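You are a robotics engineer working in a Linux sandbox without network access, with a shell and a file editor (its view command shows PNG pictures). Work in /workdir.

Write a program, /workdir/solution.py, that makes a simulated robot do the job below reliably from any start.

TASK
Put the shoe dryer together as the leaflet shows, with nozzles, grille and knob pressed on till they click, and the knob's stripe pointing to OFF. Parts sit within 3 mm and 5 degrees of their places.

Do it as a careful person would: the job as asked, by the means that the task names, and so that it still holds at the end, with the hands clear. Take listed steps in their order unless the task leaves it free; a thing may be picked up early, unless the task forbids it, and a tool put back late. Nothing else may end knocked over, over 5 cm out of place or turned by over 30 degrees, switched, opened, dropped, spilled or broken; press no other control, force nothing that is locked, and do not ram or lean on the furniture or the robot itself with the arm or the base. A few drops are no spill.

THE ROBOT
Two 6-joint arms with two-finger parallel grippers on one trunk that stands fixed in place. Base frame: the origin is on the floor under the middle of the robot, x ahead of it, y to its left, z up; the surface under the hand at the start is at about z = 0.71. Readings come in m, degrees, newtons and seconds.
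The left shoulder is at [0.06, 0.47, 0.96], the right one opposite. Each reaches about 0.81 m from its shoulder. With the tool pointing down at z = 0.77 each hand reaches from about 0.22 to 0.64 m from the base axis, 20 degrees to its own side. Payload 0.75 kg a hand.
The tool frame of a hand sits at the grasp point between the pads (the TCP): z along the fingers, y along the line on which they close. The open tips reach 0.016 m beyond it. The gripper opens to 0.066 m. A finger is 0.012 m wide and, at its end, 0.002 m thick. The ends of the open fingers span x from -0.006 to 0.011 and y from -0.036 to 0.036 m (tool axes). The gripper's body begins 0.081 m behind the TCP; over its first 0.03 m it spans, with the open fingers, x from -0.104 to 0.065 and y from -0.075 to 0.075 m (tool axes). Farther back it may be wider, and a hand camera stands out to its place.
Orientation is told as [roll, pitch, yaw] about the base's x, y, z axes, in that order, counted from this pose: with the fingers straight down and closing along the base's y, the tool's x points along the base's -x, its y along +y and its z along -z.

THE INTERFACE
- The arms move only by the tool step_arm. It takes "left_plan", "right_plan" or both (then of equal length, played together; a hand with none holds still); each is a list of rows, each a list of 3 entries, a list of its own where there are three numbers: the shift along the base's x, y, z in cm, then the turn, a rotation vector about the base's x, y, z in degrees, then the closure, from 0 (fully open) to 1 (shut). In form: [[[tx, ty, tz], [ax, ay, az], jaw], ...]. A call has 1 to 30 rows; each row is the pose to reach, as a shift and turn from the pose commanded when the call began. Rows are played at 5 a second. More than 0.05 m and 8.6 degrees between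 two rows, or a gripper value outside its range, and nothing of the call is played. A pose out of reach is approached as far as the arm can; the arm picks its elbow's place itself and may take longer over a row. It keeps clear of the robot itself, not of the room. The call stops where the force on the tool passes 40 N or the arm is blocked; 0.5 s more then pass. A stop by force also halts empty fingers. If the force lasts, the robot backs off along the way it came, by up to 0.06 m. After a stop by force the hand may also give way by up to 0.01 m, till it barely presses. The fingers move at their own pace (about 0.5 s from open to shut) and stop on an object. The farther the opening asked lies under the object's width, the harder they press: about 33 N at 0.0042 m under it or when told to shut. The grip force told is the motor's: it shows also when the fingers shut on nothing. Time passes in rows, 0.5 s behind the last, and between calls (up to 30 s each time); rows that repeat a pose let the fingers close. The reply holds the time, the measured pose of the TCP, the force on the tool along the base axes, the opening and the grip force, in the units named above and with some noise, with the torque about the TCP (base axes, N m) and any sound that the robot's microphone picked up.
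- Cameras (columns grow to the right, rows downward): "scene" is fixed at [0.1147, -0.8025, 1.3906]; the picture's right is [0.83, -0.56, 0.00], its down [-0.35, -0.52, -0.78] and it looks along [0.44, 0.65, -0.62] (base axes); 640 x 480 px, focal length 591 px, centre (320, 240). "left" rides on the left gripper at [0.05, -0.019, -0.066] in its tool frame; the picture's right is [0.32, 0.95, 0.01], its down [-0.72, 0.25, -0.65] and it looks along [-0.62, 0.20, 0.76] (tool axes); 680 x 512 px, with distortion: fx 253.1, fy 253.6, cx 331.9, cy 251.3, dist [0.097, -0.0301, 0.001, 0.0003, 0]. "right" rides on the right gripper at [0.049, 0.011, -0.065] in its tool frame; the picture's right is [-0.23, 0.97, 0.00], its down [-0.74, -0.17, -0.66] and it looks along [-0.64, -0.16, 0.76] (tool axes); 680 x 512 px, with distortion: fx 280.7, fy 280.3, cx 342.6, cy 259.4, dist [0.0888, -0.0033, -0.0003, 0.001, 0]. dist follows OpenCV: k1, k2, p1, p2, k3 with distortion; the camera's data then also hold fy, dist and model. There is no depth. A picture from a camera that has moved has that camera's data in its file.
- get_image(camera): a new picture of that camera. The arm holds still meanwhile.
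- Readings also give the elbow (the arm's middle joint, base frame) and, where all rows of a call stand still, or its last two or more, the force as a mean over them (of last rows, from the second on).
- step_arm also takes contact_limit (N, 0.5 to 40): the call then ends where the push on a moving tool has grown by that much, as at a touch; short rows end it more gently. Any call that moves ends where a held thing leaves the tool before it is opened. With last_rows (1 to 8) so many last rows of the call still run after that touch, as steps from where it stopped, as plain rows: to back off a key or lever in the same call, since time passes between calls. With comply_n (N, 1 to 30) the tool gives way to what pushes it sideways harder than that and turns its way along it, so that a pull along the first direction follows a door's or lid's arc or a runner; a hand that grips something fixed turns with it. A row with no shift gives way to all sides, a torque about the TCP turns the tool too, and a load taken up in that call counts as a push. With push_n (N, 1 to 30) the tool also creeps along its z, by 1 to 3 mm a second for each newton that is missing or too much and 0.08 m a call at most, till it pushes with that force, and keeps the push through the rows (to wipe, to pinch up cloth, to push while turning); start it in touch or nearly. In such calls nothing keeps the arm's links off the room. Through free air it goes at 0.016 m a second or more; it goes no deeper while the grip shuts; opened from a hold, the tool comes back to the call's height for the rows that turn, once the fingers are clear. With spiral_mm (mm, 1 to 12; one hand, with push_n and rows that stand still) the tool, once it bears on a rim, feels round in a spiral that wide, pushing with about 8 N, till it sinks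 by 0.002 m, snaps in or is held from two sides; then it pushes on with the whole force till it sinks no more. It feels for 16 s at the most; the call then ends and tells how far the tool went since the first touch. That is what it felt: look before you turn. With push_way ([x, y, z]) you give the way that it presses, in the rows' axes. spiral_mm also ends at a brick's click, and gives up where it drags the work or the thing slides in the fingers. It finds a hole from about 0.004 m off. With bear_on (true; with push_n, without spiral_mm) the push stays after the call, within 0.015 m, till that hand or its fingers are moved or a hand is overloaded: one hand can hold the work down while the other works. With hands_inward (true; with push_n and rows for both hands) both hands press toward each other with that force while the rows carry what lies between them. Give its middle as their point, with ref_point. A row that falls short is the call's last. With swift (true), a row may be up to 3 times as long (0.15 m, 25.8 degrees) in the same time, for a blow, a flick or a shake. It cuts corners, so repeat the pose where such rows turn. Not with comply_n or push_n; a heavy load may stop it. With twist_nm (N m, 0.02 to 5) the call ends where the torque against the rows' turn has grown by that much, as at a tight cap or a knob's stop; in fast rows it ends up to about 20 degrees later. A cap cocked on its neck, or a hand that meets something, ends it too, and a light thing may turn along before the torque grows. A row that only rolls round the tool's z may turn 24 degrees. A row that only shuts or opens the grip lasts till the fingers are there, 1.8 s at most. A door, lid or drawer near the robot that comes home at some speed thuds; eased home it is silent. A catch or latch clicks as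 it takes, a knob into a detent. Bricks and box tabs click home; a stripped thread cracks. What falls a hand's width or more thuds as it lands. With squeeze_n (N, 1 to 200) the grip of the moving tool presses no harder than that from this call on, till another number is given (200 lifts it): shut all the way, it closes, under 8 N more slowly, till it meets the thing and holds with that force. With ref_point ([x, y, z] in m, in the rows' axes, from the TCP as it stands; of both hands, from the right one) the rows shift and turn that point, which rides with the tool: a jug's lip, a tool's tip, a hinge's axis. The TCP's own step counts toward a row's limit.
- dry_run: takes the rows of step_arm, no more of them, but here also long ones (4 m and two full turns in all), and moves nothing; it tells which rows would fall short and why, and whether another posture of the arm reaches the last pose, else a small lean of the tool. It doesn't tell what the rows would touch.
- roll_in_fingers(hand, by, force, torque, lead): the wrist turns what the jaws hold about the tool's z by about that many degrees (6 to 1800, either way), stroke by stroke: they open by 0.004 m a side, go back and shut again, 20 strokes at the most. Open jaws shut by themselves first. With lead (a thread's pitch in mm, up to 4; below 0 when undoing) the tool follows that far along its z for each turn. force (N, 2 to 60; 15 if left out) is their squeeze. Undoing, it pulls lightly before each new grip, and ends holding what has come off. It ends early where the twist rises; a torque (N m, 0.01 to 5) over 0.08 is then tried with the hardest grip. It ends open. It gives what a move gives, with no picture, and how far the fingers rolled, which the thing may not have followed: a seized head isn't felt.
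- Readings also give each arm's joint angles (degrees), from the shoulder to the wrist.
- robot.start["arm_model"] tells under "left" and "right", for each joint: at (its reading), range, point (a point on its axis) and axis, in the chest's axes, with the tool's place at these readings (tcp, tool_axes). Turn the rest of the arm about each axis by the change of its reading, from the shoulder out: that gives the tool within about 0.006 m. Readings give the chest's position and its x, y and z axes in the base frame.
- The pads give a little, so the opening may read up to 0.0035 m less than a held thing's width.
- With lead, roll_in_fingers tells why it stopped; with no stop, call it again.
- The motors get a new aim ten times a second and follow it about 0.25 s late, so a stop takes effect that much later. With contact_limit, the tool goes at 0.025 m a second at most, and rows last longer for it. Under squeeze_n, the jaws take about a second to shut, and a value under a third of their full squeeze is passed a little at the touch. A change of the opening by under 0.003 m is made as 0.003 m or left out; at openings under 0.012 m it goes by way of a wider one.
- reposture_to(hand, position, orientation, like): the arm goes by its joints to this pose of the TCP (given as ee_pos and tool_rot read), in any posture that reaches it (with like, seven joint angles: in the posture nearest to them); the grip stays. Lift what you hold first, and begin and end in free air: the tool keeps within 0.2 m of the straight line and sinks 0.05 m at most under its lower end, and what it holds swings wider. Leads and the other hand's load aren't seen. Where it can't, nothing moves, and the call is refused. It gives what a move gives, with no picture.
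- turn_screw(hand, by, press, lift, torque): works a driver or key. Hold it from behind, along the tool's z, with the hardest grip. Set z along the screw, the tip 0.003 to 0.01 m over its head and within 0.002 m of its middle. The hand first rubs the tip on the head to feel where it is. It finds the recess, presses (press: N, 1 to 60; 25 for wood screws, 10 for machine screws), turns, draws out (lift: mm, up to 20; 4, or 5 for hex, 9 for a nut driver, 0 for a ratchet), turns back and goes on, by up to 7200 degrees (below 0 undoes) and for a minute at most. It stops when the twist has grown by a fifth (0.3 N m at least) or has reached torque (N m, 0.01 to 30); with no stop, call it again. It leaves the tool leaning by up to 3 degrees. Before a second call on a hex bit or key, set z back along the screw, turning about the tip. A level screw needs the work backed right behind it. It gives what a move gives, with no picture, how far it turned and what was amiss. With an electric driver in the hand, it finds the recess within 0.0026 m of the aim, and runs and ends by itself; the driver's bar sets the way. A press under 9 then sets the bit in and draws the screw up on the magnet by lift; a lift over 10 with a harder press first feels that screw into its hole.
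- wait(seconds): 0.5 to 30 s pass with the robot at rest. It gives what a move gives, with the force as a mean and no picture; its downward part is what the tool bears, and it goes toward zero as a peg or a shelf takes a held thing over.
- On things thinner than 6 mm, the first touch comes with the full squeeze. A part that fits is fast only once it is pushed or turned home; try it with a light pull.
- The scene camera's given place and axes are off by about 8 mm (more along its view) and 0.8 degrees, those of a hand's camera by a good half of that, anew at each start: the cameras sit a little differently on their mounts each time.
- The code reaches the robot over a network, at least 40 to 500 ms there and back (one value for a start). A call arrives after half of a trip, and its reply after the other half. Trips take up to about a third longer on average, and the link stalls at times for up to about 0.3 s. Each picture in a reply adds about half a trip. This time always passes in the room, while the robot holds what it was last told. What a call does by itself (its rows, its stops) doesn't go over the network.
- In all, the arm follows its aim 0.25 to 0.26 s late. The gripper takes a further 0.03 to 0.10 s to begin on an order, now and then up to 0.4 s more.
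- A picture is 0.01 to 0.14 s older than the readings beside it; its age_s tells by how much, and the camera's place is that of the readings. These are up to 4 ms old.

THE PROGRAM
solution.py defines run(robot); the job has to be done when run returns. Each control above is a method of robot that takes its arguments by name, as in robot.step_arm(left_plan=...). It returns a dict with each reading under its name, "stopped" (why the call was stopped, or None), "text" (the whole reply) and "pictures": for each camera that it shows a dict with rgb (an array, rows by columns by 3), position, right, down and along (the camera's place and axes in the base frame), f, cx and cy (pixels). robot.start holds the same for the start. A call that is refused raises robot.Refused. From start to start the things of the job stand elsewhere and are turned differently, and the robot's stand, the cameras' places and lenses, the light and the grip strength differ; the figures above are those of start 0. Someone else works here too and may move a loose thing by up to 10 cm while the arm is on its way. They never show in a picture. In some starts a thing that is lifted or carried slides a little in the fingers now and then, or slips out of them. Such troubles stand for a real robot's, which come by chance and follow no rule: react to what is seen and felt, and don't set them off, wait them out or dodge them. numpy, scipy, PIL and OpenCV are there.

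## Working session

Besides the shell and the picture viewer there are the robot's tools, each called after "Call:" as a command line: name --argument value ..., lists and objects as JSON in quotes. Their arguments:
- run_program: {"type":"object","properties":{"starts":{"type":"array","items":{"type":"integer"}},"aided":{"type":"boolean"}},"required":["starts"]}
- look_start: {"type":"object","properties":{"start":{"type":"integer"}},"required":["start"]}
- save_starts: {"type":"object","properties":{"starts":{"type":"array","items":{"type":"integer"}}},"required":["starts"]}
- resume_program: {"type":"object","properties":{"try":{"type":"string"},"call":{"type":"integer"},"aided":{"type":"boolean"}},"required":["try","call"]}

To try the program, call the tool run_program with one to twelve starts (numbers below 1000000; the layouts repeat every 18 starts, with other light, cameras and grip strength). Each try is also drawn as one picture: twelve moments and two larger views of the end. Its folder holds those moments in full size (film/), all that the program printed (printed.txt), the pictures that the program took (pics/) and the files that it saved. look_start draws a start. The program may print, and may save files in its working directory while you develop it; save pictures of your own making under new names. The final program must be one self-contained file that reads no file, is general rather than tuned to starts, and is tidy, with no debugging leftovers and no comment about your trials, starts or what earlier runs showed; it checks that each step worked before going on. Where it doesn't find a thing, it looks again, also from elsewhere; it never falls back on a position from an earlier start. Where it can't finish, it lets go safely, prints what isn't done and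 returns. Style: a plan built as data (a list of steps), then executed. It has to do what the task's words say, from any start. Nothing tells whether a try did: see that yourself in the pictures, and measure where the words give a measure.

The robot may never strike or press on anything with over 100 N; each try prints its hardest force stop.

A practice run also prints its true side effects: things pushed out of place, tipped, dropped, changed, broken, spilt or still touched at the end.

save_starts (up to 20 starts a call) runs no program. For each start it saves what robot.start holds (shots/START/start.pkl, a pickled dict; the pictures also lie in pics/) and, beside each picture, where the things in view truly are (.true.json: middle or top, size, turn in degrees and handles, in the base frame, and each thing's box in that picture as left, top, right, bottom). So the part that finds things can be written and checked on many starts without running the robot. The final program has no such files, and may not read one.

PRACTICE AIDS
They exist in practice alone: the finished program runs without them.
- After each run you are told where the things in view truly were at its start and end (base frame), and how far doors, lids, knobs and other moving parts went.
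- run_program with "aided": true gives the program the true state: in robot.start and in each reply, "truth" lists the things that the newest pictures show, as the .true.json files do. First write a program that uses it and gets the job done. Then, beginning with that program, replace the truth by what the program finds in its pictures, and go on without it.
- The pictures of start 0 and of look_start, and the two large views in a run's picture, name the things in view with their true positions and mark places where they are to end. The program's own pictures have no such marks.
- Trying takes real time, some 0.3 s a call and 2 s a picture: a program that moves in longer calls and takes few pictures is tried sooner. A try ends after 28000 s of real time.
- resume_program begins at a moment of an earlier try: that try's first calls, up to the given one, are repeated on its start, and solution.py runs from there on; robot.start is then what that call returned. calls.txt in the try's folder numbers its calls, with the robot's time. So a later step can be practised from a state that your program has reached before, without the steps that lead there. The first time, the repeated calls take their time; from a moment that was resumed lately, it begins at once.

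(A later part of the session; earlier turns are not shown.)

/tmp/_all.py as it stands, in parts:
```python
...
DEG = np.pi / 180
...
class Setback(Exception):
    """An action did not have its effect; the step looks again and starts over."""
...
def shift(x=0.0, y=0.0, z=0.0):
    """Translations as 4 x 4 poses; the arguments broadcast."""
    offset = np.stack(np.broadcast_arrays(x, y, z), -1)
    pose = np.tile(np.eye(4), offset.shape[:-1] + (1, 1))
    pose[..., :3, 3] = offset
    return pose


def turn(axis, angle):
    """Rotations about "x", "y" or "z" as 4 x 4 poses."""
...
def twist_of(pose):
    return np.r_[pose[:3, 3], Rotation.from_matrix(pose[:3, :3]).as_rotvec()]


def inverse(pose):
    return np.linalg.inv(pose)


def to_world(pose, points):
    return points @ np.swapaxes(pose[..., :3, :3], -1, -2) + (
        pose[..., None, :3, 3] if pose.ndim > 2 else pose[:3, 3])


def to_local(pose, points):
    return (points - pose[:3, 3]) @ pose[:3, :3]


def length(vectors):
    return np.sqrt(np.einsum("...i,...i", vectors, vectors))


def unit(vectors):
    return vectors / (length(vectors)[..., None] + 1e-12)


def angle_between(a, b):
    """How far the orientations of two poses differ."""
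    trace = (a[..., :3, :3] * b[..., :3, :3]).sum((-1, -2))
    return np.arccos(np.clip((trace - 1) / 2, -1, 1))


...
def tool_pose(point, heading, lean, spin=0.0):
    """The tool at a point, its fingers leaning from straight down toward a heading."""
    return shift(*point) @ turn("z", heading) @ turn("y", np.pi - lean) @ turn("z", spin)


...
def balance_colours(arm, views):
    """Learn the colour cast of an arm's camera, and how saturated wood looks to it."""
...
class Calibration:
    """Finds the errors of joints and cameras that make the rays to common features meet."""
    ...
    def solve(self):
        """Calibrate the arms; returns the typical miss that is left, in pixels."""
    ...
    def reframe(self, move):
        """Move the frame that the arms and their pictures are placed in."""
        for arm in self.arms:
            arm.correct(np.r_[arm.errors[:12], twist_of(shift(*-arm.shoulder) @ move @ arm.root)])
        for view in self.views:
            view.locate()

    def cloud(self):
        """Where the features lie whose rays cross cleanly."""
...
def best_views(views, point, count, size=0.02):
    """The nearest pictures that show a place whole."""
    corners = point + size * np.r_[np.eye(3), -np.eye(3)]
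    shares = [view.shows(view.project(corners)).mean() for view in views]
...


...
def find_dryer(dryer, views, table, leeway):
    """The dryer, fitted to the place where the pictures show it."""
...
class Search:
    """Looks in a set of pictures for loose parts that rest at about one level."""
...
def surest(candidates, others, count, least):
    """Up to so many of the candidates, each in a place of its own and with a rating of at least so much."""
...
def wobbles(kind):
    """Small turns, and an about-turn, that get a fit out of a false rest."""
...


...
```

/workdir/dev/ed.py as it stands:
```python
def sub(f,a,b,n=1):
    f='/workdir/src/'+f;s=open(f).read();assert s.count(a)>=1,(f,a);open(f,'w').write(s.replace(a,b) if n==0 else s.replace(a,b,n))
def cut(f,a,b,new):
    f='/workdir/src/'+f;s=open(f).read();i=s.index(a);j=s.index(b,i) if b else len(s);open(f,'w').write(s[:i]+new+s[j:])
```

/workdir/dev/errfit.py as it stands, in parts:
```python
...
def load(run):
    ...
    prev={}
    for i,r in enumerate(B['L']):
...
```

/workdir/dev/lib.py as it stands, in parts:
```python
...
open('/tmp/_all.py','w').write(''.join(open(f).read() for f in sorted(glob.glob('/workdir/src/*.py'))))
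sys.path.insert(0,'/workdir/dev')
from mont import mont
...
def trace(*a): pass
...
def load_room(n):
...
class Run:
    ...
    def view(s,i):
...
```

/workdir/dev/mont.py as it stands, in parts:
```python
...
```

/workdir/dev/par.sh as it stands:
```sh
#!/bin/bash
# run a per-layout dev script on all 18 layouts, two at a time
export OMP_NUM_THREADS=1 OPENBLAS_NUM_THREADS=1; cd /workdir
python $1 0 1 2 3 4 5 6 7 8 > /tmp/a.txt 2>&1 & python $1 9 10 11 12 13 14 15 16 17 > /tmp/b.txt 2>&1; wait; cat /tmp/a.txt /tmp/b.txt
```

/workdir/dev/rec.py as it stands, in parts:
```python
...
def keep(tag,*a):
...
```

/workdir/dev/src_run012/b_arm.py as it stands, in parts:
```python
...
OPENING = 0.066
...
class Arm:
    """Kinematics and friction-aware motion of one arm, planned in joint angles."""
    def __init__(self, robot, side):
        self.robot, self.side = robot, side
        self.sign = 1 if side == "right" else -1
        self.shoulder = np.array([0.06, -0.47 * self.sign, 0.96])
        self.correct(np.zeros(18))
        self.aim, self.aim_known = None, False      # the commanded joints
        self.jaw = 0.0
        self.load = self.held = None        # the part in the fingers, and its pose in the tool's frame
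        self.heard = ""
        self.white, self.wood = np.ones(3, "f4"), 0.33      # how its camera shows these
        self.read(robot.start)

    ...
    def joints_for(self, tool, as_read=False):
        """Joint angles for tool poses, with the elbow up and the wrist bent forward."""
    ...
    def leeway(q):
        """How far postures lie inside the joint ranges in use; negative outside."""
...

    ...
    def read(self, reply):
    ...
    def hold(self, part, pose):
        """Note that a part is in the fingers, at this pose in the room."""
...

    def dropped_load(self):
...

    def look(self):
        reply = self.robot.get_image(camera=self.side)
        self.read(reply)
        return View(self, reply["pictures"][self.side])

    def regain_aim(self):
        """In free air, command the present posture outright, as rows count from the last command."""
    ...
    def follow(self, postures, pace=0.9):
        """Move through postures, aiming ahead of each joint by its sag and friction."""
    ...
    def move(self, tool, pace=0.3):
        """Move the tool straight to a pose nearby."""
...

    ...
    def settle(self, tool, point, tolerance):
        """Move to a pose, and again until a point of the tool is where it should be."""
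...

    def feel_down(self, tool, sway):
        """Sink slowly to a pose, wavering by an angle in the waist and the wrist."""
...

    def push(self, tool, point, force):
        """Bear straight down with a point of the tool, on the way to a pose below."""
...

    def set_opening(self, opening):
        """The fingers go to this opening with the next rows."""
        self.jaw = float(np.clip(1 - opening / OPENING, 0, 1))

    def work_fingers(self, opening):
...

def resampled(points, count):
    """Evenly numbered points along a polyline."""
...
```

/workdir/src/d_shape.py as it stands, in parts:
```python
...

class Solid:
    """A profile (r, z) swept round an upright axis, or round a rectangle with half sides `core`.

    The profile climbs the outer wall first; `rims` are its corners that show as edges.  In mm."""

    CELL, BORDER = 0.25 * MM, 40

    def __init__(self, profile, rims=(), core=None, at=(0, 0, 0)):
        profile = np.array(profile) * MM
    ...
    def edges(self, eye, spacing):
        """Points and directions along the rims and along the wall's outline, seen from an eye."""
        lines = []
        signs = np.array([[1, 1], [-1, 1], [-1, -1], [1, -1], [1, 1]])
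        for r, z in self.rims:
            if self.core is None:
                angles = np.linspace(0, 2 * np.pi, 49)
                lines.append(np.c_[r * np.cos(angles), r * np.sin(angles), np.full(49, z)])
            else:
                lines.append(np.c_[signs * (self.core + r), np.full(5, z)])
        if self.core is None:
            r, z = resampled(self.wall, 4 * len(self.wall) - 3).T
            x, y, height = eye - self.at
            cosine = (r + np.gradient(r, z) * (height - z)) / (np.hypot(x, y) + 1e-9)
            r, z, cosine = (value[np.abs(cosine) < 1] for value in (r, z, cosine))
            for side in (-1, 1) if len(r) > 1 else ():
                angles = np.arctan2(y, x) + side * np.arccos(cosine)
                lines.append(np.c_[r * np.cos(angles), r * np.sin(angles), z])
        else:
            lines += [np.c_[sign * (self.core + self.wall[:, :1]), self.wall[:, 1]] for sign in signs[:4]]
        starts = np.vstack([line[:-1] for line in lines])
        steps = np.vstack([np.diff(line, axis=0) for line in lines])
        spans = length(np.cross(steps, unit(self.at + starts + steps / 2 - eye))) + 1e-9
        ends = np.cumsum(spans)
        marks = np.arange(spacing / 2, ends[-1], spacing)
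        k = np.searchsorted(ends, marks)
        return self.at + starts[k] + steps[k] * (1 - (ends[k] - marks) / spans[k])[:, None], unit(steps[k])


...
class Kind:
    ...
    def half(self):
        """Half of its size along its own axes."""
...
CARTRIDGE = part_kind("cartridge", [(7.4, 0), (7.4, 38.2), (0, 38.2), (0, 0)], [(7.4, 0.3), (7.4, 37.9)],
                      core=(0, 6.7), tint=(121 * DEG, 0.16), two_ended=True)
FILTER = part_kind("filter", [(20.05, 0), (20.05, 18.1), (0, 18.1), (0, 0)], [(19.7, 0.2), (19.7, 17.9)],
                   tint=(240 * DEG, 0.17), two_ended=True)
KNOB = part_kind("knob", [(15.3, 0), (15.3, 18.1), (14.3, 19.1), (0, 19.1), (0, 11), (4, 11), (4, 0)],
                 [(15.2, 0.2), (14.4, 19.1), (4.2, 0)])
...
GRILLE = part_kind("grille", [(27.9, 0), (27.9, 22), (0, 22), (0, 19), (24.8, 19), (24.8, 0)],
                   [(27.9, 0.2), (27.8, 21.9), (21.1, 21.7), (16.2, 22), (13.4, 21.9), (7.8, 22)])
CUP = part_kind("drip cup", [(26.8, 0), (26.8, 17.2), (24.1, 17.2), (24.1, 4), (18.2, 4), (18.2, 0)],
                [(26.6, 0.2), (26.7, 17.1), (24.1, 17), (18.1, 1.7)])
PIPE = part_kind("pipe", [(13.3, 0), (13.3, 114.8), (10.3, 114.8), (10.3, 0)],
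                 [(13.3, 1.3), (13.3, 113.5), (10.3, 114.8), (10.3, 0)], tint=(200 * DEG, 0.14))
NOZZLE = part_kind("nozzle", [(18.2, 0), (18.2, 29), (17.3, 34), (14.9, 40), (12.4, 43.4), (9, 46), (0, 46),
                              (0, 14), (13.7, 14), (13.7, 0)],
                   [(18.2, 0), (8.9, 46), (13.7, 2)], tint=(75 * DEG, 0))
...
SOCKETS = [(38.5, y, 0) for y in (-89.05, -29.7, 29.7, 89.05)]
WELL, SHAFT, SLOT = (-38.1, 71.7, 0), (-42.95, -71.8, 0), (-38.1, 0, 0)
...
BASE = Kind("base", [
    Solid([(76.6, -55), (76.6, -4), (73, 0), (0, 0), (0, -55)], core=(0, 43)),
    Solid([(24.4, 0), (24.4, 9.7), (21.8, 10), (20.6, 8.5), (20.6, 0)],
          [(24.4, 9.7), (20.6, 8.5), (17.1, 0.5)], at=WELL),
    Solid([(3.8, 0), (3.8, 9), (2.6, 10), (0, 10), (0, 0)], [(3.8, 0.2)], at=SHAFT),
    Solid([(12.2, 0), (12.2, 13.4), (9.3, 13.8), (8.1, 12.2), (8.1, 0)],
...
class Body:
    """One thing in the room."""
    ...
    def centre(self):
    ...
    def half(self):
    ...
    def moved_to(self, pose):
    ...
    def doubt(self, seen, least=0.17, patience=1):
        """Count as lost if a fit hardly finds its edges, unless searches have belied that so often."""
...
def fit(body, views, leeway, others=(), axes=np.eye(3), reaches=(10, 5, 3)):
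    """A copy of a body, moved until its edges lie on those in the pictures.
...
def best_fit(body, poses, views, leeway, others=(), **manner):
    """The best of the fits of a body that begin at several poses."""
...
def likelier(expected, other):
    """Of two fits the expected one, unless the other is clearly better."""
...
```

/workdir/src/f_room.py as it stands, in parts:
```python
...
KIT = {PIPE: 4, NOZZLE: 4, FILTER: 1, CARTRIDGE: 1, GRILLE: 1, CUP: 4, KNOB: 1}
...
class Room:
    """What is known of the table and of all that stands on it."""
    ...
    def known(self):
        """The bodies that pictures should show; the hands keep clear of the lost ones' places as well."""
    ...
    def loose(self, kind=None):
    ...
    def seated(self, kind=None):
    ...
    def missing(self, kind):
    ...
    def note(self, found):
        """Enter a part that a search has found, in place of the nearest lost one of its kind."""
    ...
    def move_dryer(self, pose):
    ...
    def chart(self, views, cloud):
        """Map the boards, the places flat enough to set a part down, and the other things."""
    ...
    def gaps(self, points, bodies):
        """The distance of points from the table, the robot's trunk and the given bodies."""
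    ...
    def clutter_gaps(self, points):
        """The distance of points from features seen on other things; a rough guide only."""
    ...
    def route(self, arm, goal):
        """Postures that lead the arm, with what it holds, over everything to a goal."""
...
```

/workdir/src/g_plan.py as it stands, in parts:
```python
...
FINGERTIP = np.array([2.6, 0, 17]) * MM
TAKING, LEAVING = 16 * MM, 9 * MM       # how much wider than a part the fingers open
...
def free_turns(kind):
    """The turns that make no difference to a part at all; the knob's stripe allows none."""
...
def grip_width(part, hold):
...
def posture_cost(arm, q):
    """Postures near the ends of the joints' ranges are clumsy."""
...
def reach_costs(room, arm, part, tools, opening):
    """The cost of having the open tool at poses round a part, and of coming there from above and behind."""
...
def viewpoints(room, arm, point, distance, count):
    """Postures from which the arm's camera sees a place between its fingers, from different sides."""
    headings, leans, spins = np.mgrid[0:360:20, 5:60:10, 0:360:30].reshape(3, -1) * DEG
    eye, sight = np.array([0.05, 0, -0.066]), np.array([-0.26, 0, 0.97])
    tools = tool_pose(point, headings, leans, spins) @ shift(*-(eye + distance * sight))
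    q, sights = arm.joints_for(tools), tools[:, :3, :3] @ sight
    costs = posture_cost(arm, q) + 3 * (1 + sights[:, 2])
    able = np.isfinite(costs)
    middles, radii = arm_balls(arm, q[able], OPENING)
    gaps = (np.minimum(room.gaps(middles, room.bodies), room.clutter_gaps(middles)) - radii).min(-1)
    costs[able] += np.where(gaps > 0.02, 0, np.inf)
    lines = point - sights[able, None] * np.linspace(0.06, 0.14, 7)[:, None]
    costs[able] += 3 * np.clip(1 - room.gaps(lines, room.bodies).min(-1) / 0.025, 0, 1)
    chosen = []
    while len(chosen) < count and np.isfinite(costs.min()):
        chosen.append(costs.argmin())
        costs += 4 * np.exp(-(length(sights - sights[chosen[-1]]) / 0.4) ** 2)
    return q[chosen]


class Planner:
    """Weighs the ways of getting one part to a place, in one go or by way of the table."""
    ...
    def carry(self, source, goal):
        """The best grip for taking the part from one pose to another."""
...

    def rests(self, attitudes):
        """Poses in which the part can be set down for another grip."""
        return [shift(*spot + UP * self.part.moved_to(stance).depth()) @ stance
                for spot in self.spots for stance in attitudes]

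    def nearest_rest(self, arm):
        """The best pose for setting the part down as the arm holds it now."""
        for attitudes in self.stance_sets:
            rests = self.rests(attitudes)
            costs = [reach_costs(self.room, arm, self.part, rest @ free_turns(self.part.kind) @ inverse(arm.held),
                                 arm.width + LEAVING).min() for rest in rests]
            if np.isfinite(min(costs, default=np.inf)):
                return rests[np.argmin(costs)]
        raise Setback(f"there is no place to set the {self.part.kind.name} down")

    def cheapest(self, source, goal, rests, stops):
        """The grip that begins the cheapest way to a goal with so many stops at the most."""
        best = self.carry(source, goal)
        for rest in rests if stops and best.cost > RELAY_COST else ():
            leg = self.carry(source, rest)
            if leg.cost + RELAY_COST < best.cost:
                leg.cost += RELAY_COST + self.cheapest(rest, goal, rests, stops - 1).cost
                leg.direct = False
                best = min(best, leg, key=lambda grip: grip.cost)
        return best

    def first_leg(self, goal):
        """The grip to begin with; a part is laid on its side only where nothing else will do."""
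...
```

```bash
cd /workdir && cat > /tmp/e.py <<'E'
import sys; sys.path.insert(0,'/workdir/dev')
from ed import *
s=open('/workdir/src/f_room.py').read().rstrip('\n')
open('/workdir/src/f_room.py','w').write(s+'''

    def base_slide(self, arms):
        """The free shift of the base that brings its sockets within easy reach; none if they are in reach."""
        ways = np.mgrid[-12:1, -10:11, :1].reshape(3, -1).T * 0.01
        sockets = to_world(self.base.pose, np.array(SOCKETS) * MM) + ways[:, None]
        reach = np.min([length((sockets - arm.shoulder)[..., :2]) for arm in arms], 0).max(-1)
        corners = np.c_[CORNERS * (self.base.half[:2] + 5 * MM), np.full(5, 4 * MM - 2 * self.base.half[2])]
        outline = to_world(self.base.pose, resampled(corners, 81))
        if reach[length(ways).argmin()] > 0.715:
            for way in ways[np.argsort(5 * np.maximum(reach - 0.69, 0) + length(ways))]:
                swept = outline + np.linspace(0, way, 12)[:, None]
                free = np.minimum(self.gaps(swept, self.loose()), self.clutter_gaps(swept + 0.02 * UP)) > 0
                if (free >= free[0]).all():
                    return way
        return np.zeros(3)


''')
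sub('d_shape.py',"""        signs = np.array([[1, 1], [-1, 1], [-1, -1], [1, -1], [1, 1]])
""","")
sub('d_shape.py',"signs * (","CORNERS * (");sub('d_shape.py',"signs[:4]","CORNERS[:4]")
sub('d_shape.py',"class Solid:","CORNERS = np.array([[1, 1], [-1, 1], [-1, -1], [1, -1], [1, 1]])\n\n\nclass Solid:")
cut('g_plan.py',"    def nearest_rest","    def cheapest",'''    def nearest_rest(self, arm):
        """The best pose for setting the part down as the arm holds it now, or else where it came from."""
        for attitudes in self.stance_sets:
            rests = self.rests(attitudes)
            costs = [reach_costs(self.room, arm, self.part, rest @ free_turns(self.part.kind) @ inverse(arm.held),
                                 arm.width + LEAVING).min() for rest in rests]
            if np.isfinite(min(costs, default=np.inf)):
                return rests[np.argmin(costs)]
        return arm.taken_from

''')
sub('b_arm.py',"""        self.heard = ""
""","""        self.taken_from = None
        self.heard = ""
""")
sub('b_arm.py',"""    def look(self):""","""    def clicked(self):
        return "snap" in self.heard

    def look(self):""")
sub('b_arm.py',"""    def set_opening(""",'''    def bear_down(self, tool, point, forces, height=-1.0, least=0):
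        """Push harder and harder, till a click or, from the least force on, till the point is under a height."""
        for force in forces:
            if self.clicked():
                break
            try:
                self.push(tool, point, force)
            except Setback:
                if self.dropped_load():
                    raise
                break
            if force >= least and self.miss(tool, point)[2] < height:
                break

    def set_opening(''')
E
python /tmp/e.py; rm src/h_job.py
cat > src/h_scout.py <<'E'
# ---------------------------------------------------------------- looking about

# Poses of the right tool for the first pictures: x, y, z, then heading, lean and facing in degrees.
SURVEY = [(0.30, -0.12, 0.98, 0, 0, 30), (0.49, -0.08, 0.91, 0, 20, 20), (0.42, -0.13, 0.94, -60, 35, 130),
          (0.36, -0.41, 0.92, -60, 40, 110), (0.43, -0.51, 0.92, -50, 15, 120), (0.36, -0.36, 0.93, 40, 25, 40),
          (0.50, -0.36, 0.96, 180, 10, 10), (0.44, -0.39, 0.93, 40, 35, -110), (0.47, -0.15, 0.94, 110, 40, -60),
          (0.38, -0.13, 0.94, 140, 45, 10), (0.50, -0.40, 0.96, 110, 40, -50), (0.39, -0.38, 0.91, 160, 35, 0),
          (0.33, -0.44, 0.97, 110, 40, -30)]
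ROUGH_TABLE = 0.71


class Scout:
    """Takes the arms through free air and keeps what is known of the room up to date."""

    def __init__(self, robot):
        self.arms = [Arm(robot, side) for side in ("left", "right")]
        self.room = None

    def other(self, arm):
        return self.arms[arm is self.arms[0]]

    def nearest(self, point):
        return min(self.arms, key=lambda arm: length(arm.shoulder - point))

    def park(self, arm):
        goal = arm.joints_for(tool_pose([0.33, -0.55 * arm.sign, 1.02], -15 * DEG * arm.sign, 10 * DEG))
        arm.regain_aim()
        if np.abs(arm.q - goal).max() > 8 * DEG:
            arm.follow(self.room.route(arm, goal) if self.room else [goal])

    def travel(self, arm, goal):
        """Take an arm to a posture, with the other arm out of the way."""
        if arm.leeway(goal) < -5.5 * DEG:
            raise Setback(f"the {arm.side} arm can't reach that far")
        self.park(self.other(arm))
        arm.regain_aim()
        if not arm.load:
            arm.set_opening(OPENING)
        arm.follow(self.room.route(arm, goal), 0.6 if arm.load else 0.9)

    def look_round(self, arm, point, distance, count):
        views = []
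        for q in viewpoints(self.room, arm, point, distance, count):
            self.travel(arm, q)
            views.append(arm.look())
        return views

    def sweep(self):
        """Pictures of the whole table, by both arms."""
        views = []
        for arm in self.arms:
            self.park(arm)
        for arm in self.arms:
            for x, y, z, *angles in SURVEY:
                heading, lean, facing = np.array(angles) * DEG * [arm.sign, 1, arm.sign]
                arm.follow([arm.joints_for(tool_pose([x, y * arm.sign, z], heading, lean, heading - facing))])
                views.append(arm.look())
            self.park(arm)
            balance_colours(arm, views)
        return views

    def survey(self):
        """Calibrate the robot, then find the base, the parts and the free space."""
        views, calibration = self.sweep(), Calibration(self.arms)
        calibration.add(views, ROUGH_TABLE + 0.02)
        calibration.solve()
        self.room = Room(find_dryer(Body(BASE, np.eye(4), 1.0), views, ROUGH_TABLE, [12, 12, 10, 1, 1, 6, 3]))
        close = [view for arm in self.arms for view in self.look_round(arm, self.room.base.centre, 0.23, 3)]
        calibration.add(close, ROUGH_TABLE + 0.02)
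        miss = calibration.solve()
        views += close
        base = fit(self.room.base, best_views(views, self.room.base.centre, 16, 0.05), [12, 12, 10, 1, 1, 6, 3])
        trace("base", miss, base.match, base.centre, base.scale)  # DEV
        if miss > 0.6 or fit(base, close, [1, 1, 1, 0, 0, 1, 0]).match < 0.45:
            raise Setback("the pictures of the base don't agree")
        level = shift(*base.centre) @ turn("z", np.arctan2(base.pose[1, 0], base.pose[0, 0]))
        calibration.reframe(level @ inverse(base.pose))
        self.room = Room(base.moved_to(level))
        self.find_parts(views, 0.27)
        self.room.chart(views, calibration.cloud())
        keep("room", [a.errors for a in self.arms], [(b.kind.name, b.pose, b.scale) for b in self.room.bodies], self.room.boards, self.room.flat, self.room.clutter)  # DEV

    def find_parts(self, views, least):
        """Search pictures for the missing parts: on the table, and lost ones on the base as well."""
        room, base = self.room, self.room.base
        searches = [Search(views, room.table, base.scale)]
        if any(part.lost for part in room.parts):
            searches += [Search(views, base.centre[2] + rise, base.scale, (base.centre[:2] - 0.15, (0.3, 0.3)))
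                         for rise in (-0.003, 0.02)]
        for kind in filter(room.missing, KIT):
            candidates = [found for search in searches for found in search.candidates(kind, room.known())]
            for found in surest(candidates, room.known(), room.missing(kind), least):
                trace("found", kind.name, found.centre * 100, round(np.arccos(found.pose[2, 2]) / DEG), found.match)  # DEV
                room.note(found)

    def seek_parts(self, kind):
        """Look for lost parts round their last places and, for a kind that is needed, over the whole table."""
        room = self.room
        for part in [part for part in room.parts if part.lost]:
            if part in room.parts:
                near = np.r_[np.clip(part.centre[:2], (0.25, -0.55), (0.62, 0.55)), room.table + 0.03]
                self.find_parts(self.look_round(self.nearest(near), near, 0.25, 5), 0.42)
        if room.missing(kind):
            views = []
            for arm, x, y in itertools.product(self.arms, (0.3, 0.45, 0.62), (0.05, 0.25, 0.45)):
                views += self.look_round(arm, np.array([x, -y * arm.sign, room.table]), 0.28, 2)
            for part in room.loose():
                part.lost = True
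            self.find_parts(views, 0.27)

    def examine(self, arm, part):
        """Look closely at a loose part and at the others round it; tells whether all are in their places."""
        room, views = self.room, self.look_round(arm, part.centre, 0.17, 2)
        around = [other for other in room.loose() if other is not part]
        seen = likelier(fit(part, views, [5, 5, 2, 1, 1, 8, 0], room.known()),
                        best_fit(part, part.pose @ wobbles(part.kind), views, RESTING, room.known()))
        trace("examined", (seen.centre - part.centre) / MM, angle_between(seen.pose, part.pose) / DEG, np.arccos(min(1, seen.pose[2, 2])) / DEG, seen.match, seen.shown)  # DEV
        part.doubt(seen, 0.33)
        if seen.match > 0.33:
            part.pose = seen.pose
        for other in around:
            near = [view for view in views if length(view.eye - other.centre) < 0.35]
            if near:
                other.doubt(fit(other, near, [3, 3, 1, 2, 2, 6, 0], room.known()), 0.15)
        return not any(other.lost for other in [part, *around])

    def sight_dryer(self, views):
        """The dryer as pictures show it, and how far its sockets have moved; infinite if it doesn't show."""
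        dryer = self.room.dryer()
        seen = fit(dryer, views, [3, 3, 0, 0, 0, 1, 0], self.room.loose())
        sockets = np.array(SOCKETS) * MM
        moved = length(to_world(seen.pose, sockets) - to_world(dryer.pose, sockets)).max()
        trace("dryer", moved / MM, seen.match, seen.shown)  # DEV
        return seen, moved if seen.match > 0.38 else np.inf

    def seek_dryer(self, arm):
        """Look at the dryer from all round and find it again if it was moved."""
        views = self.look_round(arm, self.room.base.centre, 0.27, 4)
        seen, moved = self.sight_dryer(views)
        if np.isinf(moved):
            seen = find_dryer(self.room.dryer(), views, self.room.table, [12, 12, 0, 0, 0, 6, 0])
        if moved > 1 * MM:
            self.room.move_dryer(seen.pose)


E
cat > src/i_fitter.py <<'E'
# ---------------------------------------------------------------- handling parts

def backed_off(tool, distance):
    return shift(z=distance / 2) @ tool @ shift(z=-distance / 2)


class Handler(Scout):
    """Takes parts, carries them and sets them down."""

    def confirm(self, arm, part, leeway):
        """Correct a part's pose by a new picture; a Setback if that doesn't show it there."""
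        seen = fit(part, [arm.look()], leeway, self.room.known())
        trace("seen", (seen.centre - part.centre) / MM, angle_between(seen.pose, part.pose) / DEG, seen.match, seen.shown)  # DEV
        part.doubt(seen, patience=0 if part.seat else 2)
        if part.lost:
            raise Setback(f"the {part.kind.name} is no longer where it was")
        if seen.match > 0.22:
            part.pose = seen.pose

    def close_on(self, part, grip):
        """Close in on a part, looking as the hand comes nearer, and grip it."""
        arm, width = grip.arm, grip_width(part, grip.hold)
        self.travel(arm, arm.joints_for(backed_off(part.pose @ grip.hold, 0.07)))
        self.confirm(arm, part, [3, 3, 0.5, 1.5, 1.5, 4, 0])
        arm.move(backed_off(part.pose @ grip.hold, 0.035))
        self.confirm(arm, part, [2, 2, 0.5, 1, 1, 3, 0.5])
        arm.set_opening(width + TAKING)
        arm.settle(part.pose @ grip.hold, FINGERTIP, 1.3 * MM)
        self.confirm(arm, part, [1, 1, 0.3, 0.5, 0.5, 2, 2])
        if length(arm.miss(part.pose @ grip.hold, FINGERTIP)) > 4 * MM:
            raise Setback(f"the fingers did not get round the {part.kind.name}")
        arm.work_fingers(0)
        trace("closed", arm.width / MM, width / MM)  # DEV
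        if not -5.5 * MM < arm.width - width < 1.5 * MM:
            part.lost = not part.seat
            raise Setback(f"the fingers did not close on the {part.kind.name}")
        arm.hold(part, shift(*-to_local(arm.tool, part.centre)[1] * arm.tool[:3, 1]) @ part.pose)
        arm.taken_from, arm.heard, part.doubts = part.pose, "", 0

    def take(self, part, grip):
        self.close_on(part, grip)
        grip.arm.move(shift(z=0.035) @ grip.arm.tool)
        self.measure_load(grip.arm)

    def measure_load(self, arm):
        """See how the part lies in the fingers: as before, sunk by its weight, or slid some other way."""
        part, views, others, axes = arm.load, [arm.look()], self.room.known(), arm.tool[:3, :3]
        level = unit(np.cross(axes[:, 1], UP))
        still = fit(part, views, [0.4, 0.2, 0.4, 0.5, 0.8, 0.5, 1], others, axes, (5, 3))
        sunk = best_fit(part, shift(z=np.linspace(0, -10, 5) * MM) @ part.pose, views, [1, 0.3, 2, 2, 3, 2, 0.5],
                        others, axes=np.c_[level, axes[:, 1], np.cross(level, axes[:, 1])], reaches=(5, 3))
        slid = fit(part, views, [4, 0.5, 4, 4, 8, 4, 0.5], others, axes, (18, 10, 5, 3))
        seen = (still, sunk, slid)[np.argmax([1.15 * still.match, sunk.match, 0.9 * slid.match])]
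        trace("inhand", arm.held[:3, 3] / MM, still.match, sunk.match, slid.match, (seen.centre - part.centre) / MM, angle_between(seen.pose, part.pose) / DEG, arm.width / MM, "SLID" * (seen is not still))  # DEV
        keep("inhand", part.kind.name, inverse(arm.tool) @ seen.pose, part.scale, arm.held)  # DEV
        arm.hold(part, seen.pose)

    def bring_over(self, arm, goal, height):
        """Carry the part to above a goal, turned as suits the arm; gives the goal so turned."""
        part = arm.load
        goals = goal @ free_turns(part.kind)
        costs = reach_costs(self.room, arm, part, shift(z=3 * MM) @ goals @ inverse(arm.held), arm.width + LEAVING)
        if not np.isfinite(costs.min()):
            raise Setback(f"the {part.kind.name} can't be set down as it is held")
        goal = goals[costs.argmin()]
        self.travel(arm, arm.joints_for(shift(z=height + 0.025) @ goal @ inverse(arm.held)))
        return goal

    def let_go(self, arm, tool, point):
        arm.push(tool, point, 0)
        arm.load = None
        arm.work_fingers(arm.width + LEAVING + 2 * MM)
        arm.move(shift(z=0.02) @ backed_off(arm.tool, 0.04))

    def set_down(self, arm, goal):
        """Stand the part on the table."""
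        goal = self.bring_over(arm, goal, 0.01)
        self.measure_load(arm)
        tool, middle = goal @ inverse(arm.held), arm.held[:3, 3]
        arm.move(tool, 0.15)
        for _ in range(4):
            tool = shift(z=min(0.0, arm.miss(tool, middle)[2])) @ tool
            arm.push(tool, middle, 3)
            if arm.miss(tool, middle)[2] > -2.5 * MM:
                break
        self.let_go(arm, tool, middle)

    def handiest(self, tools, costs):
        """Of tool poses with costs for each arm, the cheapest arm and pose."""
        if not np.isfinite(np.min(costs)):
            raise Setback("neither hand can get there")
        return self.arms[np.min(costs, 1).argmin()], tools[np.min(costs, 0).argmin()]

    def draw_near(self):
        """If the base stands too far off, take it by the walls of its slot and slide it nearer."""
        room, way = self.room, self.room.base_slide(self.arms)
        if length(way) > 0.015:
            trace("DRAW", way * 100)  # DEV
            headings, leans = np.mgrid[0:360:90, -60:65:5].reshape(2, -1) * DEG
            tools = room.base.pose @ tool_pose((SLOT + 5 * UP) * MM, headings, leans) @ shift(*-FINGERTIP)
            arm, tool = self.handiest(tools, [
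                reach_costs(room, arm, None, tools, 0.052) + posture_cost(arm, arm.joints_for(shift(*way) @ tools))
                for arm in self.arms])
            self.travel(arm, arm.joints_for(backed_off(tool, 0.07)))
            arm.set_opening(0.052)
            arm.settle(tool, FINGERTIP, 1.3 * MM)
            arm.work_fingers(0)
            arm.move(shift(*way) @ tool, 0.12)
            room.move_dryer(shift(*arm.miss(tool, FINGERTIP)[:2]) @ room.base.pose)
            self.let_go(arm, arm.tool, FINGERTIP)
            self.seek_dryer(arm)

    def free_hands(self):
        """Lift the hands straight out of the work, and stand what they hold on the table."""
        for arm in self.arms if self.room else ():
            if arm.load and (arm.load.seat or arm.dropped_load()):
                arm.load.lost, arm.load = not arm.load.seat, None
            if arm.tool[2, 3] < self.room.table + 0.25:
                if not arm.load:
                    arm.work_fingers(arm.width + LEAVING)
                rises = np.linspace(max(0.05, self.room.table + 0.17 - arm.tool[2, 3]), 0, 8)
                tools = shift(z=rises) @ arm.tool
                arm.move(tools[np.argmax(arm.leeway(arm.joints_for(tools)) > -5 * DEG)])
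        for arm in self.arms:
            if arm.load:
                self.measure_load(arm)
                self.set_down(arm, Planner(self.room, self.arms, arm.load).nearest_rest(arm))

    def recover(self):
        """After a setback: free the hands and see where the dryer stands."""
        self.free_hands()
        if self.room and self.room.parts:
            self.seek_dryer(self.nearest(self.room.base.centre))

    def withdraw(self):
        self.free_hands()
        for arm in self.arms:
            self.park(arm)


# ---------------------------------------------------------------- fitting parts

@dataclass(eq=False)
class Seat:
    """A part's place on the base; lengths in mm."""
    kind: Kind
    at: tuple               # on the deck
    height: float           # of the part's underside over the deck
    entry: float            # how far above that the part meets its seat
    force: float = 4        # the least push that it gets, N
    short: float = 0        # how far above home the fingers may have to let go
    tight: bool = False     # it may bind as soon as it enters
    clicks: bool = False
    part: Body = None

    def pose(self, base):
        middle = np.array(self.at) * MM + UP * (self.height * MM + self.kind.half[2])
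        return base.pose @ shift(*middle * base.scale)

    def errors(self, part, base):
        """How far a part lies beside and above its place, and by what angle it is off."""
        offset = inverse(self.pose(base)) @ part.pose
        if self.kind.is_round and self.kind is not KNOB:
            angle = np.arccos(min(1, abs(offset[2, 2]) if self.kind.two_ended else offset[2, 2]))
        else:
            angle = angle_between(offset, free_turns(self.kind)).min()
        return length(offset[:2, 3]), offset[2, 3], angle

    def fill(self, part, base):
        self.part, part.seat, part.pose = part, self, self.pose(base)


# Tries at finding a seat's mouth: the offset (mm) and how much the arm wavers (degrees).
PROBES = [(0, 0, 0), (0, 0, 0.4), (0, 0, 0.55), (1.3, 1.3, 0.5), (-1.3, -1.3, 0.5), (1.3, -1.3, 0.5),
          (-1.3, 1.3, 0.5), (2.6, 0, 0.5), (-2.6, 0, 0.5), (0, 2.6, 0.5), (0, -2.6, 0.5)]
PUSHES = (4, 9, 14, 18, 3, 22, 26)      # N; the pause frees a part that has jammed


class Fitter(Handler):
    """Puts parts on the dryer."""

    def choose(self, seats):
        """Share the parts among the seats; gives part, grip and seat for the most awkward pair."""
        parts = self.room.loose(seats[0].kind)
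        goals = [shift(z=seat.short * MM) @ seat.pose(self.room.base) for seat in seats]
        grips = [[*map(Planner(self.room, self.arms, part).first_leg, goals)] for part in parts]
        pairings = ([(part, row[k], seats[k]) for part, row, k in zip(parts, grips, order)]
                    for order in itertools.permutations(range(len(seats))))
        pairs = min(pairings, key=lambda pairs: sum(min(grip.cost, 99) for _, grip, _ in pairs))
        pairs = [pair for pair in pairs if np.isfinite(pair[1].cost)]
        if not pairs:
            for part in parts:
                part.lost = True
            raise Setback(f"no {seats[0].kind.name} within reach was found")
        return max(pairs, key=lambda pair: pair[1].cost)

    def enter(self, arm, goal, seat):
        """Feel the part into the mouth of its seat; gives the tool's pose at home and the part's foot."""
        entry = seat.entry * MM * self.room.base.scale
        for x, y, sway in PROBES:
            arm.move(shift(z=entry + 13 * MM) @ goal @ inverse(arm.held), 0.2)
            self.measure_load(arm)
            home = goal @ inverse(arm.held)
            foot = to_local(home, goal[:3, 3] - UP * arm.load.half[2])
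            tried = shift(x * MM, y * MM) @ home
            arm.settle(shift(z=entry + 3.5 * MM) @ tried, foot, 1 * MM)
            arm.feel_down(shift(z=entry - 3.5 * MM) @ tried, sway * DEG)
            trace("dip", sway, arm.miss(home, foot) / MM - UP * entry / MM)  # DEV
            if arm.miss(home, foot)[2] > entry - 4 * MM:
                arm.bear_down(tried, foot, (2, 6, 11) if seat.tight and sway else (2, 6), entry - 4 * MM)
            if arm.miss(home, foot)[2] < entry - 4 * MM or arm.clicked():
                return tried, foot
        raise Setback(f"the {arm.load.kind.name} does not find its seat")

    def insert(self, arm, seat):
        """Put the part that an arm holds on its seat and push it home."""
        def hover():
            goal = shift(z=seat.short * MM) @ seat.pose(self.room.base)
            return shift(z=-seat.short * MM) @ self.bring_over(arm, goal, (seat.entry + 15) * MM)

        part, goal = arm.load, hover()
        if self.sight_dryer([arm.look()])[1] > 2 * MM:
            self.seek_dryer(self.other(arm))
            goal = hover()
        try:
            home, foot = self.enter(arm, goal, seat)
            if arm.miss(home, foot)[2] > 12 * MM:
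                arm.move(shift(z=3 * MM) @ home, 0.12)
            arm.bear_down(home, foot, PUSHES, -1 if seat.clicks else (seat.short + 1.5) * MM, seat.force)
            self.let_go(arm, home, foot)
        finally:
            if arm.clicked():
                seat.fill(part, self.room.base)

    def press_top(self, part, seat):
        """Press a part home with the tips of shut fingers."""
        headings, leans, spins = np.mgrid[0:360:15, 0:55:5, 0:360:90].reshape(3, -1) * DEG
        tools = tool_pose(part.centre + UP * part.half[2], headings, leans, spins) @ shift(*-FINGERTIP)
        arm, tool = self.handiest(tools, [reach_costs(self.room, arm, part, tools, 0.0) + 2 * leans ** 2
                                          for arm in self.arms])
        self.travel(arm, arm.joints_for(shift(z=0.045) @ tool))
        arm.work_fingers(0)
        arm.settle(shift(z=7 * MM) @ tool, FINGERTIP, 1.3 * MM)
        arm.heard = ""
        arm.bear_down(tool, FINGERTIP, (3, 10, 16, 21, 25, 28))
        if arm.clicked():
            seat.fill(part, self.room.base)
        arm.push(tool, FINGERTIP, 0)
        arm.move(shift(z=0.045) @ tool)

    def inspect(self, arm, part, seat):
        """See how a part sits: squarely on its seat, unless another pose fits clearly better."""
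        room, views = self.room, self.look_round(arm, part.centre, 0.17, 2)
        dryer, moved = self.sight_dryer(views)
        if moved > 3 * MM:
            self.seek_dryer(arm)
        elif moved > 1 * MM:
            room.move_dryer(dryer.pose)
        places = seat.pose(room.base) @ free_turns(part.kind)
        place = places[angle_between(places, part.pose).argmin()]
        square = best_fit(part, shift(z=np.array([0, 5, 10]) * MM) @ place, views,
                          [0.7, 0.7, 2, 0.4, 0.4, 6, 0], room.known())
        askew = best_fit(part, [part.pose, *shift(z=seat.entry * MM / 2) @ place @ wobbles(part.kind)[:5]],
                         views, RESTING, room.known())
        seen = square if part.seat else likelier(square, askew)
        part.pose = seen.pose
        trace("RESULT", part.kind.name, np.array(seat.errors(part, room.base)) / [MM, MM, DEG], square.match, askew.match, np.array(seat.errors(askew, room.base)) / [MM, MM, DEG])  # DEV
        if seen.match < 0.22 and not part.seat:
            part.lost = True
            raise Setback(f"the {part.kind.name} is not on its seat")
        return seat.errors(part, room.base)

    def secure(self, arm, part, seat):
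        """Check a part that was put on its seat, and press it once more if it is not home."""
        aside, above, angle = self.inspect(arm, part, seat)
        if not part.seat and aside < 3 * MM and (seat.clicks or above > 1.5 * MM) and part.kind not in (CUP, PIPE):
            self.press_top(part, seat)
            aside, above, angle = self.inspect(arm, part, seat)
        in_place = aside < 2.5 * MM and above < 2.2 * MM and angle < 4.5 * DEG
        if part.seat or (in_place and not seat.clicks):
            seat.fill(part, self.room.base)
        elif in_place and part.kind is NOZZLE:
            self.take_back(part, seat)
        else:
            raise Setback(f"the {part.kind.name} does not sit right")

    def take_back(self, nozzle, seat):
        """A nozzle that is home and won't click is on a pipe's wrong end: lift it off, to turn the pipe over."""
        self.take(nozzle, Planner(self.room, self.arms, nozzle).in_place(nozzle.pose))
        pipe = next(pipe for pipe in self.room.seated(PIPE) if pipe.seat.at == seat.at)
        pipe.seat.part, pipe.seat, pipe.pose = None, None, pipe.pose @ turn("x", np.pi)
        raise Setback("a nozzle does not click on this end of its pipe")

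    def mount(self, *seats):
        """Bring one part onto one of the seats, or to a place from which it can get there."""
        self.seek_parts(seats[0].kind)
        self.draw_near()
        part, grip, seat = self.choose(seats)
        trace("====", part.kind.name, grip.arm.side, "lean", np.arccos(-grip.hold[2, 2]) / DEG, "cost", grip.cost, "seat" if grip.direct else "relay")  # DEV
        planned = part.pose
        if not self.examine(grip.arm, part):
            return
        if length(part.centre - planned[:3, 3]) > 3 * MM or angle_between(part.pose, planned) > 5 * DEG:
            grip = Planner(self.room, self.arms, part).first_leg(shift(z=seat.short * MM) @ seat.pose(self.room.base))
            trace("replanned", grip.arm.side, grip.cost, grip.direct)  # DEV
        if np.isfinite(grip.cost):
            self.take(part, grip)
            if grip.direct:
                self.insert(grip.arm, seat)
                self.secure(grip.arm, part, seat)
            else:
                self.set_down(grip.arm, grip.goal)

    def turn_off(self):
        """Check that the knob's stripe points to OFF, and turn the knob if it doesn't."""
        knob = self.room.seated(KNOB)[0]
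        for tolerance in (2, 2.5, 3, 4):
            if self.inspect(self.nearest(knob.centre), knob, knob.seat)[2] < tolerance * DEG:
                return
            off = knob.seat.pose(self.room.base)
            grip = Planner(self.room, self.arms, knob).in_place(off)
            self.close_on(knob, grip)
            lack = twist_of(off @ inverse(knob.pose))[5]
            trace("TURN", lack / DEG)  # DEV
            grip.arm.move(knob.pose @ turn("z", lack) @ inverse(grip.arm.held), 0.15)
            self.let_go(grip.arm, grip.arm.tool, FINGERTIP)
        raise Setback("the knob's stripe does not come to OFF")


E
cat > src/j_run.py <<'E'
# ---------------------------------------------------------------- the plan

@dataclass
class Step:
    """An action of the Fitter; it is repeated, with the seats that are still free, until it has worked."""
    name: str
    action: callable
    seats: list = ()
    tries: int = 0
    worked: bool = False

    def free_seats(self):
        return [seat for seat in self.seats if not seat.part]

    def is_done(self):
        return not self.free_seats() if self.seats else self.worked

    def is_hopeless(self):
        return self.tries >= 5 + 7 * len(self.seats) ** 0.8


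def make_plan():
    """The leaflet's steps in their order."""
    return [
        Step("find the base and the parts", Fitter.survey),
        Step("scent cartridge into its slot", Fitter.mount, [Seat(CARTRIDGE, SLOT, 0.3, 13.5, force=22, tight=True)]),
        Step("air filter into its well", Fitter.mount, [Seat(FILTER, WELL, 0, 10, short=4)]),
        Step("knob onto its shaft", Fitter.mount, [Seat(KNOB, SHAFT, 0.4, 8.5, tight=True, clicks=True)]),
        Step("knob's stripe to OFF", Fitter.turn_off),
        Step("grille over the filter", Fitter.mount, [Seat(GRILLE, WELL, 0.1, 10, clicks=True)]),
        Step("drip cups round the sockets", Fitter.mount, [Seat(CUP, at, 0.5, 28.3) for at in SOCKETS]),
        Step("air pipes into the sockets", Fitter.mount, [Seat(PIPE, at, 0.6, 28) for at in SOCKETS]),
        Step("nozzles onto the pipes", Fitter.mount,
             [Seat(NOZZLE, at, 102.4, 13, tight=True, clicks=True) for at in SOCKETS]),
    ]


def attempt(robot, action, *arguments):
    """Try an action; tells whether it ran to its end."""
    try:
        action(*arguments)
    except (Setback, robot.Refused) as setback:
        print("Setback:", setback)
        trace("SETBACK", setback)  # DEV
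        return False
    return True


def run(robot):
    fitter, plan = Fitter(robot), make_plan()
    undone = plan
    while undone and not undone[0].is_hopeless():
        step = undone[0]
        step.tries += 1
        step.worked = attempt(robot, step.action, fitter, *step.free_seats())
        undone = [step for step in plan if not step.is_done()]
        if not step.worked and not any(attempt(robot, fitter.recover) for _ in range(4)):
            break
    if not any(attempt(robot, fitter.withdraw) for _ in range(3)):
        print("The hands could not be taken clear.")
    print("Not done: " + "; ".join(step.name for step in undone) if undone else "The shoe dryer is assembled.")
E
cat > /tmp/e.py <<'E'
import sys; sys.path.insert(0,'/workdir/dev')
from ed import *
sub('g_plan.py',"    def rests(",'''    def in_place(self, goal):
        """A grip that serves both where the part is and at a goal, with no stop between."""
        grip = self.carry(self.part.pose, goal)
        if not np.isfinite(grip.cost):
            raise Setback(f"neither hand can get at the {self.part.kind.name}")
        return grip

    def rests(''')
sub('g_plan.py',"""        costs += 4 * np.exp(-(length(sights - sights[chosen[-1]]) / 0.4) ** 2)
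    return q[chosen]""","""        costs += 4 * np.exp(-(length(sights - sights[chosen[-1]]) / 0.4) ** 2)
    if not chosen and distance > 0.45:
        raise Setback(f"the {arm.side} arm can't get a view of that place")
    return q[chosen] if chosen else viewpoints(room, arm, point, distance + 0.08, count)""")
E
python /tmp/e.py; bash dev/build.sh; cat dev/t_plan.py; python -m pyflakes solution.py 2>&1 | head
```

```text
1997 solution.py
from lib import *
for n in map(int,sys.argv[1:]):
    arms,room=load_room(n);t0=time.time();out=[]
    F=Fitter.__new__(Fitter);F.arms,F.room,F.last_seen=arms,room,None
    for name,seats in [s[:2] for s in make_plan()]:
        out.append(seats[0].kind.name[:4].upper())
        for it in range(12):
            free=[s for s in seats if not s.part]
            if not free: break
            try: p,g,seat=F.choose(free)
            except Setback as e: out.append('FAIL');break
            lean=np.arccos(-g.hold[2,2] if not p.kind.two_ended else abs(g.hold[2,2]))/DEG
            out.append('%s%s%.0f/%.1f'%(g.arm.side[0],'' if g.direct else '>',lean,g.cost))
            p.pose=g.goal
            if g.direct: p.seated=True;seat.part=p;p.pose=seat.pose(room.base)
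    print(n,' '.join(out),'%.0fs'%(time.time()-t0))
python3.13: No module named pyflakes
```

```bash
cd /workdir && cat > /tmp/e.py <<'E'
import sys; sys.path.insert(0,'/workdir/dev')
from ed import *
sub('i_fitter.py','arm.taken_from, arm.heard, part.doubts = part.pose, "", 0','arm.taken_from, part.doubts = part.pose, 0')
sub('i_fitter.py','''        try:
            home, foot = self.enter''','''        arm.heard = ""
        try:
            home, foot = self.enter''')
sub('j_run.py','5 + 7 * len(self.seats) ** 0.8','5 + 6 * len(self.seats)')
E
python /tmp/e.py; cat > dev/t_plan.py <<'E'
from lib import *
for n in map(int,sys.argv[1:]):
    arms,room=load_room(n);t0=time.time();out=[]
    for p in room.parts:
        if p.kind in(KNOB,PIPE) and p.pose[2,2]<0: p.pose=p.pose@turn('x',np.pi)
    F=Fitter.__new__(Fitter);F.arms,F.room=arms,room
    for seats in [s.seats for s in make_plan() if s.seats]:
        out.append(seats[0].kind.name[:4].upper())
        for it in range(12):
            free=[s for s in seats if not s.part]
            if not free: break
            try: p,g,seat=F.choose(free)
            except Setback as e: out.append('FAIL');break
            lean=np.arccos(-g.hold[2,2] if not p.kind.two_ended else abs(g.hold[2,2]))/DEG
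            out.append('%s%s%.0f/%.1f'%(g.arm.side[0],'' if g.direct else '>',lean,g.cost))
            p.pose=g.goal
            if g.direct: seat.fill(p,room.base)
    print(n,' '.join(out),'%.0fs'%(time.time()-t0))
E
bash dev/par.sh dev/t_plan.py
```

```text
0 CART r5/0.2 FILT l25/2.4 KNOB r0/0.0 GRIL l30/0.5 DRIP l36/3.5 l>12/2.6 r12/0.5 r24/0.3 r0/0.2 PIPE l>18/2.5 l42/0.9 r24/0.3 r18/0.1 r6/0.0 NOZZ l60/2.1 r90/2.0 r66/1.5 l42/1.1 29s
1 CART r15/0.3 FILT l0/0.8 KNOB r0/0.0 GRIL l0/0.0 DRIP r6/0.9 l18/0.5 r24/0.5 l12/0.1 PIPE r24/0.3 l24/0.3 r18/0.1 l12/0.1 NOZZ r48/1.6 r66/1.6 l>0/2.2 l42/0.8 r18/0.2 27s
2 CART r20/0.2 FILT l25/2.1 KNOB r6/0.0 GRIL l24/0.4 DRIP l>6/3.1 l36/1.4 r30/1.1 r12/0.6 r18/0.5 PIPE l48/1.6 l36/0.7 r24/0.3 r18/0.1 NOZZ l54/1.7 r48/1.2 r60/1.5 l36/0.8 22s
3 CART r>80/8.0 r55/3.0 FILT l5/1.1 KNOB r0/0.0 GRIL l6/0.1 DRIP l30/1.0 l18/0.4 r18/0.3 r6/0.2 PIPE l30/0.6 l24/0.3 r18/0.2 r12/0.1 NOZZ l78/2.3 r60/1.3 r54/1.4 l24/0.4 31s
4 CART r15/0.3 FILT l35/3.0 KNOB r24/0.6 GRIL l36/0.9 DRIP l48/3.6 r36/3.0 l>18/2.4 r24/0.7 r18/0.2 PIPE l>24/2.6 l42/1.2 r36/0.7 r30/0.4 r18/0.3 NOZZ l84/4.1 l>114/3.9 r72/1.7 r54/1.3 r24/0.4 38s
5 CART r5/0.2 FILT l20/1.8 KNOB r6/0.2 GRIL l18/0.2 DRIP l>0/2.5 l30/1.2 r12/0.5 r24/0.3 r12/0.3 PIPE l42/1.2 l36/0.6 r18/0.2 r6/0.0 NOZZ r42/1.8 l48/1.3 l36/0.7 r12/0.2 21s
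6 CART r>70/3.8 r50/1.2 FILT l>10/2.9 r0/0.7 KNOB r6/0.2 GRIL r24/0.3 DRIP l>18/2.5 l>36/5.5 r6/0.2 r12/0.1 r6/0.1 r0/0.0 PIPE r42/1.8 l48/1.7 r0/0.0 r0/0.0 NOZZ r84/2.1 r90/2.0 l54/1.7 r30/0.9 37s
7 CART r0/0.1 FILT l10/1.4 KNOB r6/0.2 GRIL l12/0.1 DRIP l36/2.4 l24/1.0 r12/0.4 r6/0.3 PIPE l36/0.7 l24/0.3 r18/0.1 r6/0.0 NOZZ r90/2.0 r42/1.3 l48/1.2 l24/0.5 36s
8 CART r15/0.3 FILT l30/2.8 KNOB r6/0.1 GRIL l30/0.8 DRIP l42/3.9 l>12/3.7 r30/1.5 r24/0.5 r12/0.6 PIPE l>12/2.3 l42/1.2 r36/0.6 r24/0.3 r18/0.2 NOZZ l>12/2.3 l48/1.3 r48/1.1 r54/1.2 r18/0.2 30s
9 CART r40/1.0 FILT l0/0.9 KNOB r18/0.3 GRIL l6/0.0 DRIP r36/1.7 r24/0.7 l12/0.6 l0/0.1 PIPE r36/0.7 r30/0.4 l12/0.1 l6/0.0 NOZZ l66/1.7 r54/1.3 r30/0.6 l6/0.1 35s
10 CART r5/0.1 FILT l15/1.7 KNOB r24/0.5 GRIL l18/0.2 DRIP l>0/2.0 l30/0.6 r0/0.0 r6/0.0 r6/0.0 PIPE l42/1.0 l30/0.5 r0/0.0 r0/0.0 NOZZ l>108/5.3 l90/2.1 r66/1.9 r66/1.4 r60/1.5 36s
11 CART r5/0.5 FILT l25/2.4 KNOB r12/0.1 GRIL r12/0.1 DRIP l>6/2.1 l36/1.6 r12/0.1 r6/0.1 r0/0.0 PIPE r42/1.0 l36/0.9 r0/0.0 r0/0.0 NOZZ r48/1.1 r48/1.1 l48/1.0 r18/0.3 24s
12 CART r30/0.6 FILT l10/1.2 KNOB r12/0.3 GRIL l6/0.0 DRIP r36/2.1 r24/0.9 l12/0.4 l0/0.1 PIPE r36/0.7 r24/0.3 l18/0.2 l6/0.0 NOZZ r78/1.6 r60/1.4 l60/1.4 l6/0.1 24s
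13 CART r5/0.5 FILT l10/1.4 KNOB r6/0.1 GRIL l12/0.2 DRIP l36/1.3 l18/0.5 r18/0.3 r6/0.2 PIPE l36/0.7 l24/0.3 r18/0.2 r12/0.1 NOZZ l78/2.1 r54/1.4 r60/1.5 l24/0.4 38s
14 CART r10/0.8 FILT l5/1.0 KNOB r12/0.3 GRIL l6/0.1 DRIP l30/0.8 r18/0.6 l18/0.2 r12/0.1 PIPE l30/0.5 r24/0.3 l18/0.2 r12/0.1 NOZZ r90/2.1 l54/1.2 r60/1.4 l24/0.4 30s
15 CART r0/0.1 FILT l40/3.3 KNOB r12/0.2 GRIL r30/0.6 DRIP l>24/2.7 r30/2.5 l>0/2.0 r24/0.3 r24/0.3 r6/0.0 PIPE l>12/2.2 l54/2.2 r24/0.4 r18/0.2 r12/0.1 NOZZ l84/2.2 r36/1.6 r54/1.2 r66/1.5 35s
16 CART r5/0.1 FILT l>20/3.0 r0/0.7 KNOB r6/0.1 GRIL r12/0.1 DRIP l>24/3.1 l48/3.9 r6/0.1 r12/0.1 r6/0.0 PIPE l>30/2.4 l48/1.7 r18/0.1 r6/0.1 r6/0.0 NOZZ r84/1.9 r72/1.7 l66/1.6 r24/0.8 27s
17 CART r10/0.2 FILT l0/0.8 KNOB r0/0.1 GRIL l0/0.0 DRIP l24/0.7 l12/0.4 r18/0.3 r12/0.2 PIPE l24/0.4 r24/0.3 l12/0.1 r12/0.1 NOZZ l90/2.1 r78/1.6 r48/1.0 l30/0.7 35s
```

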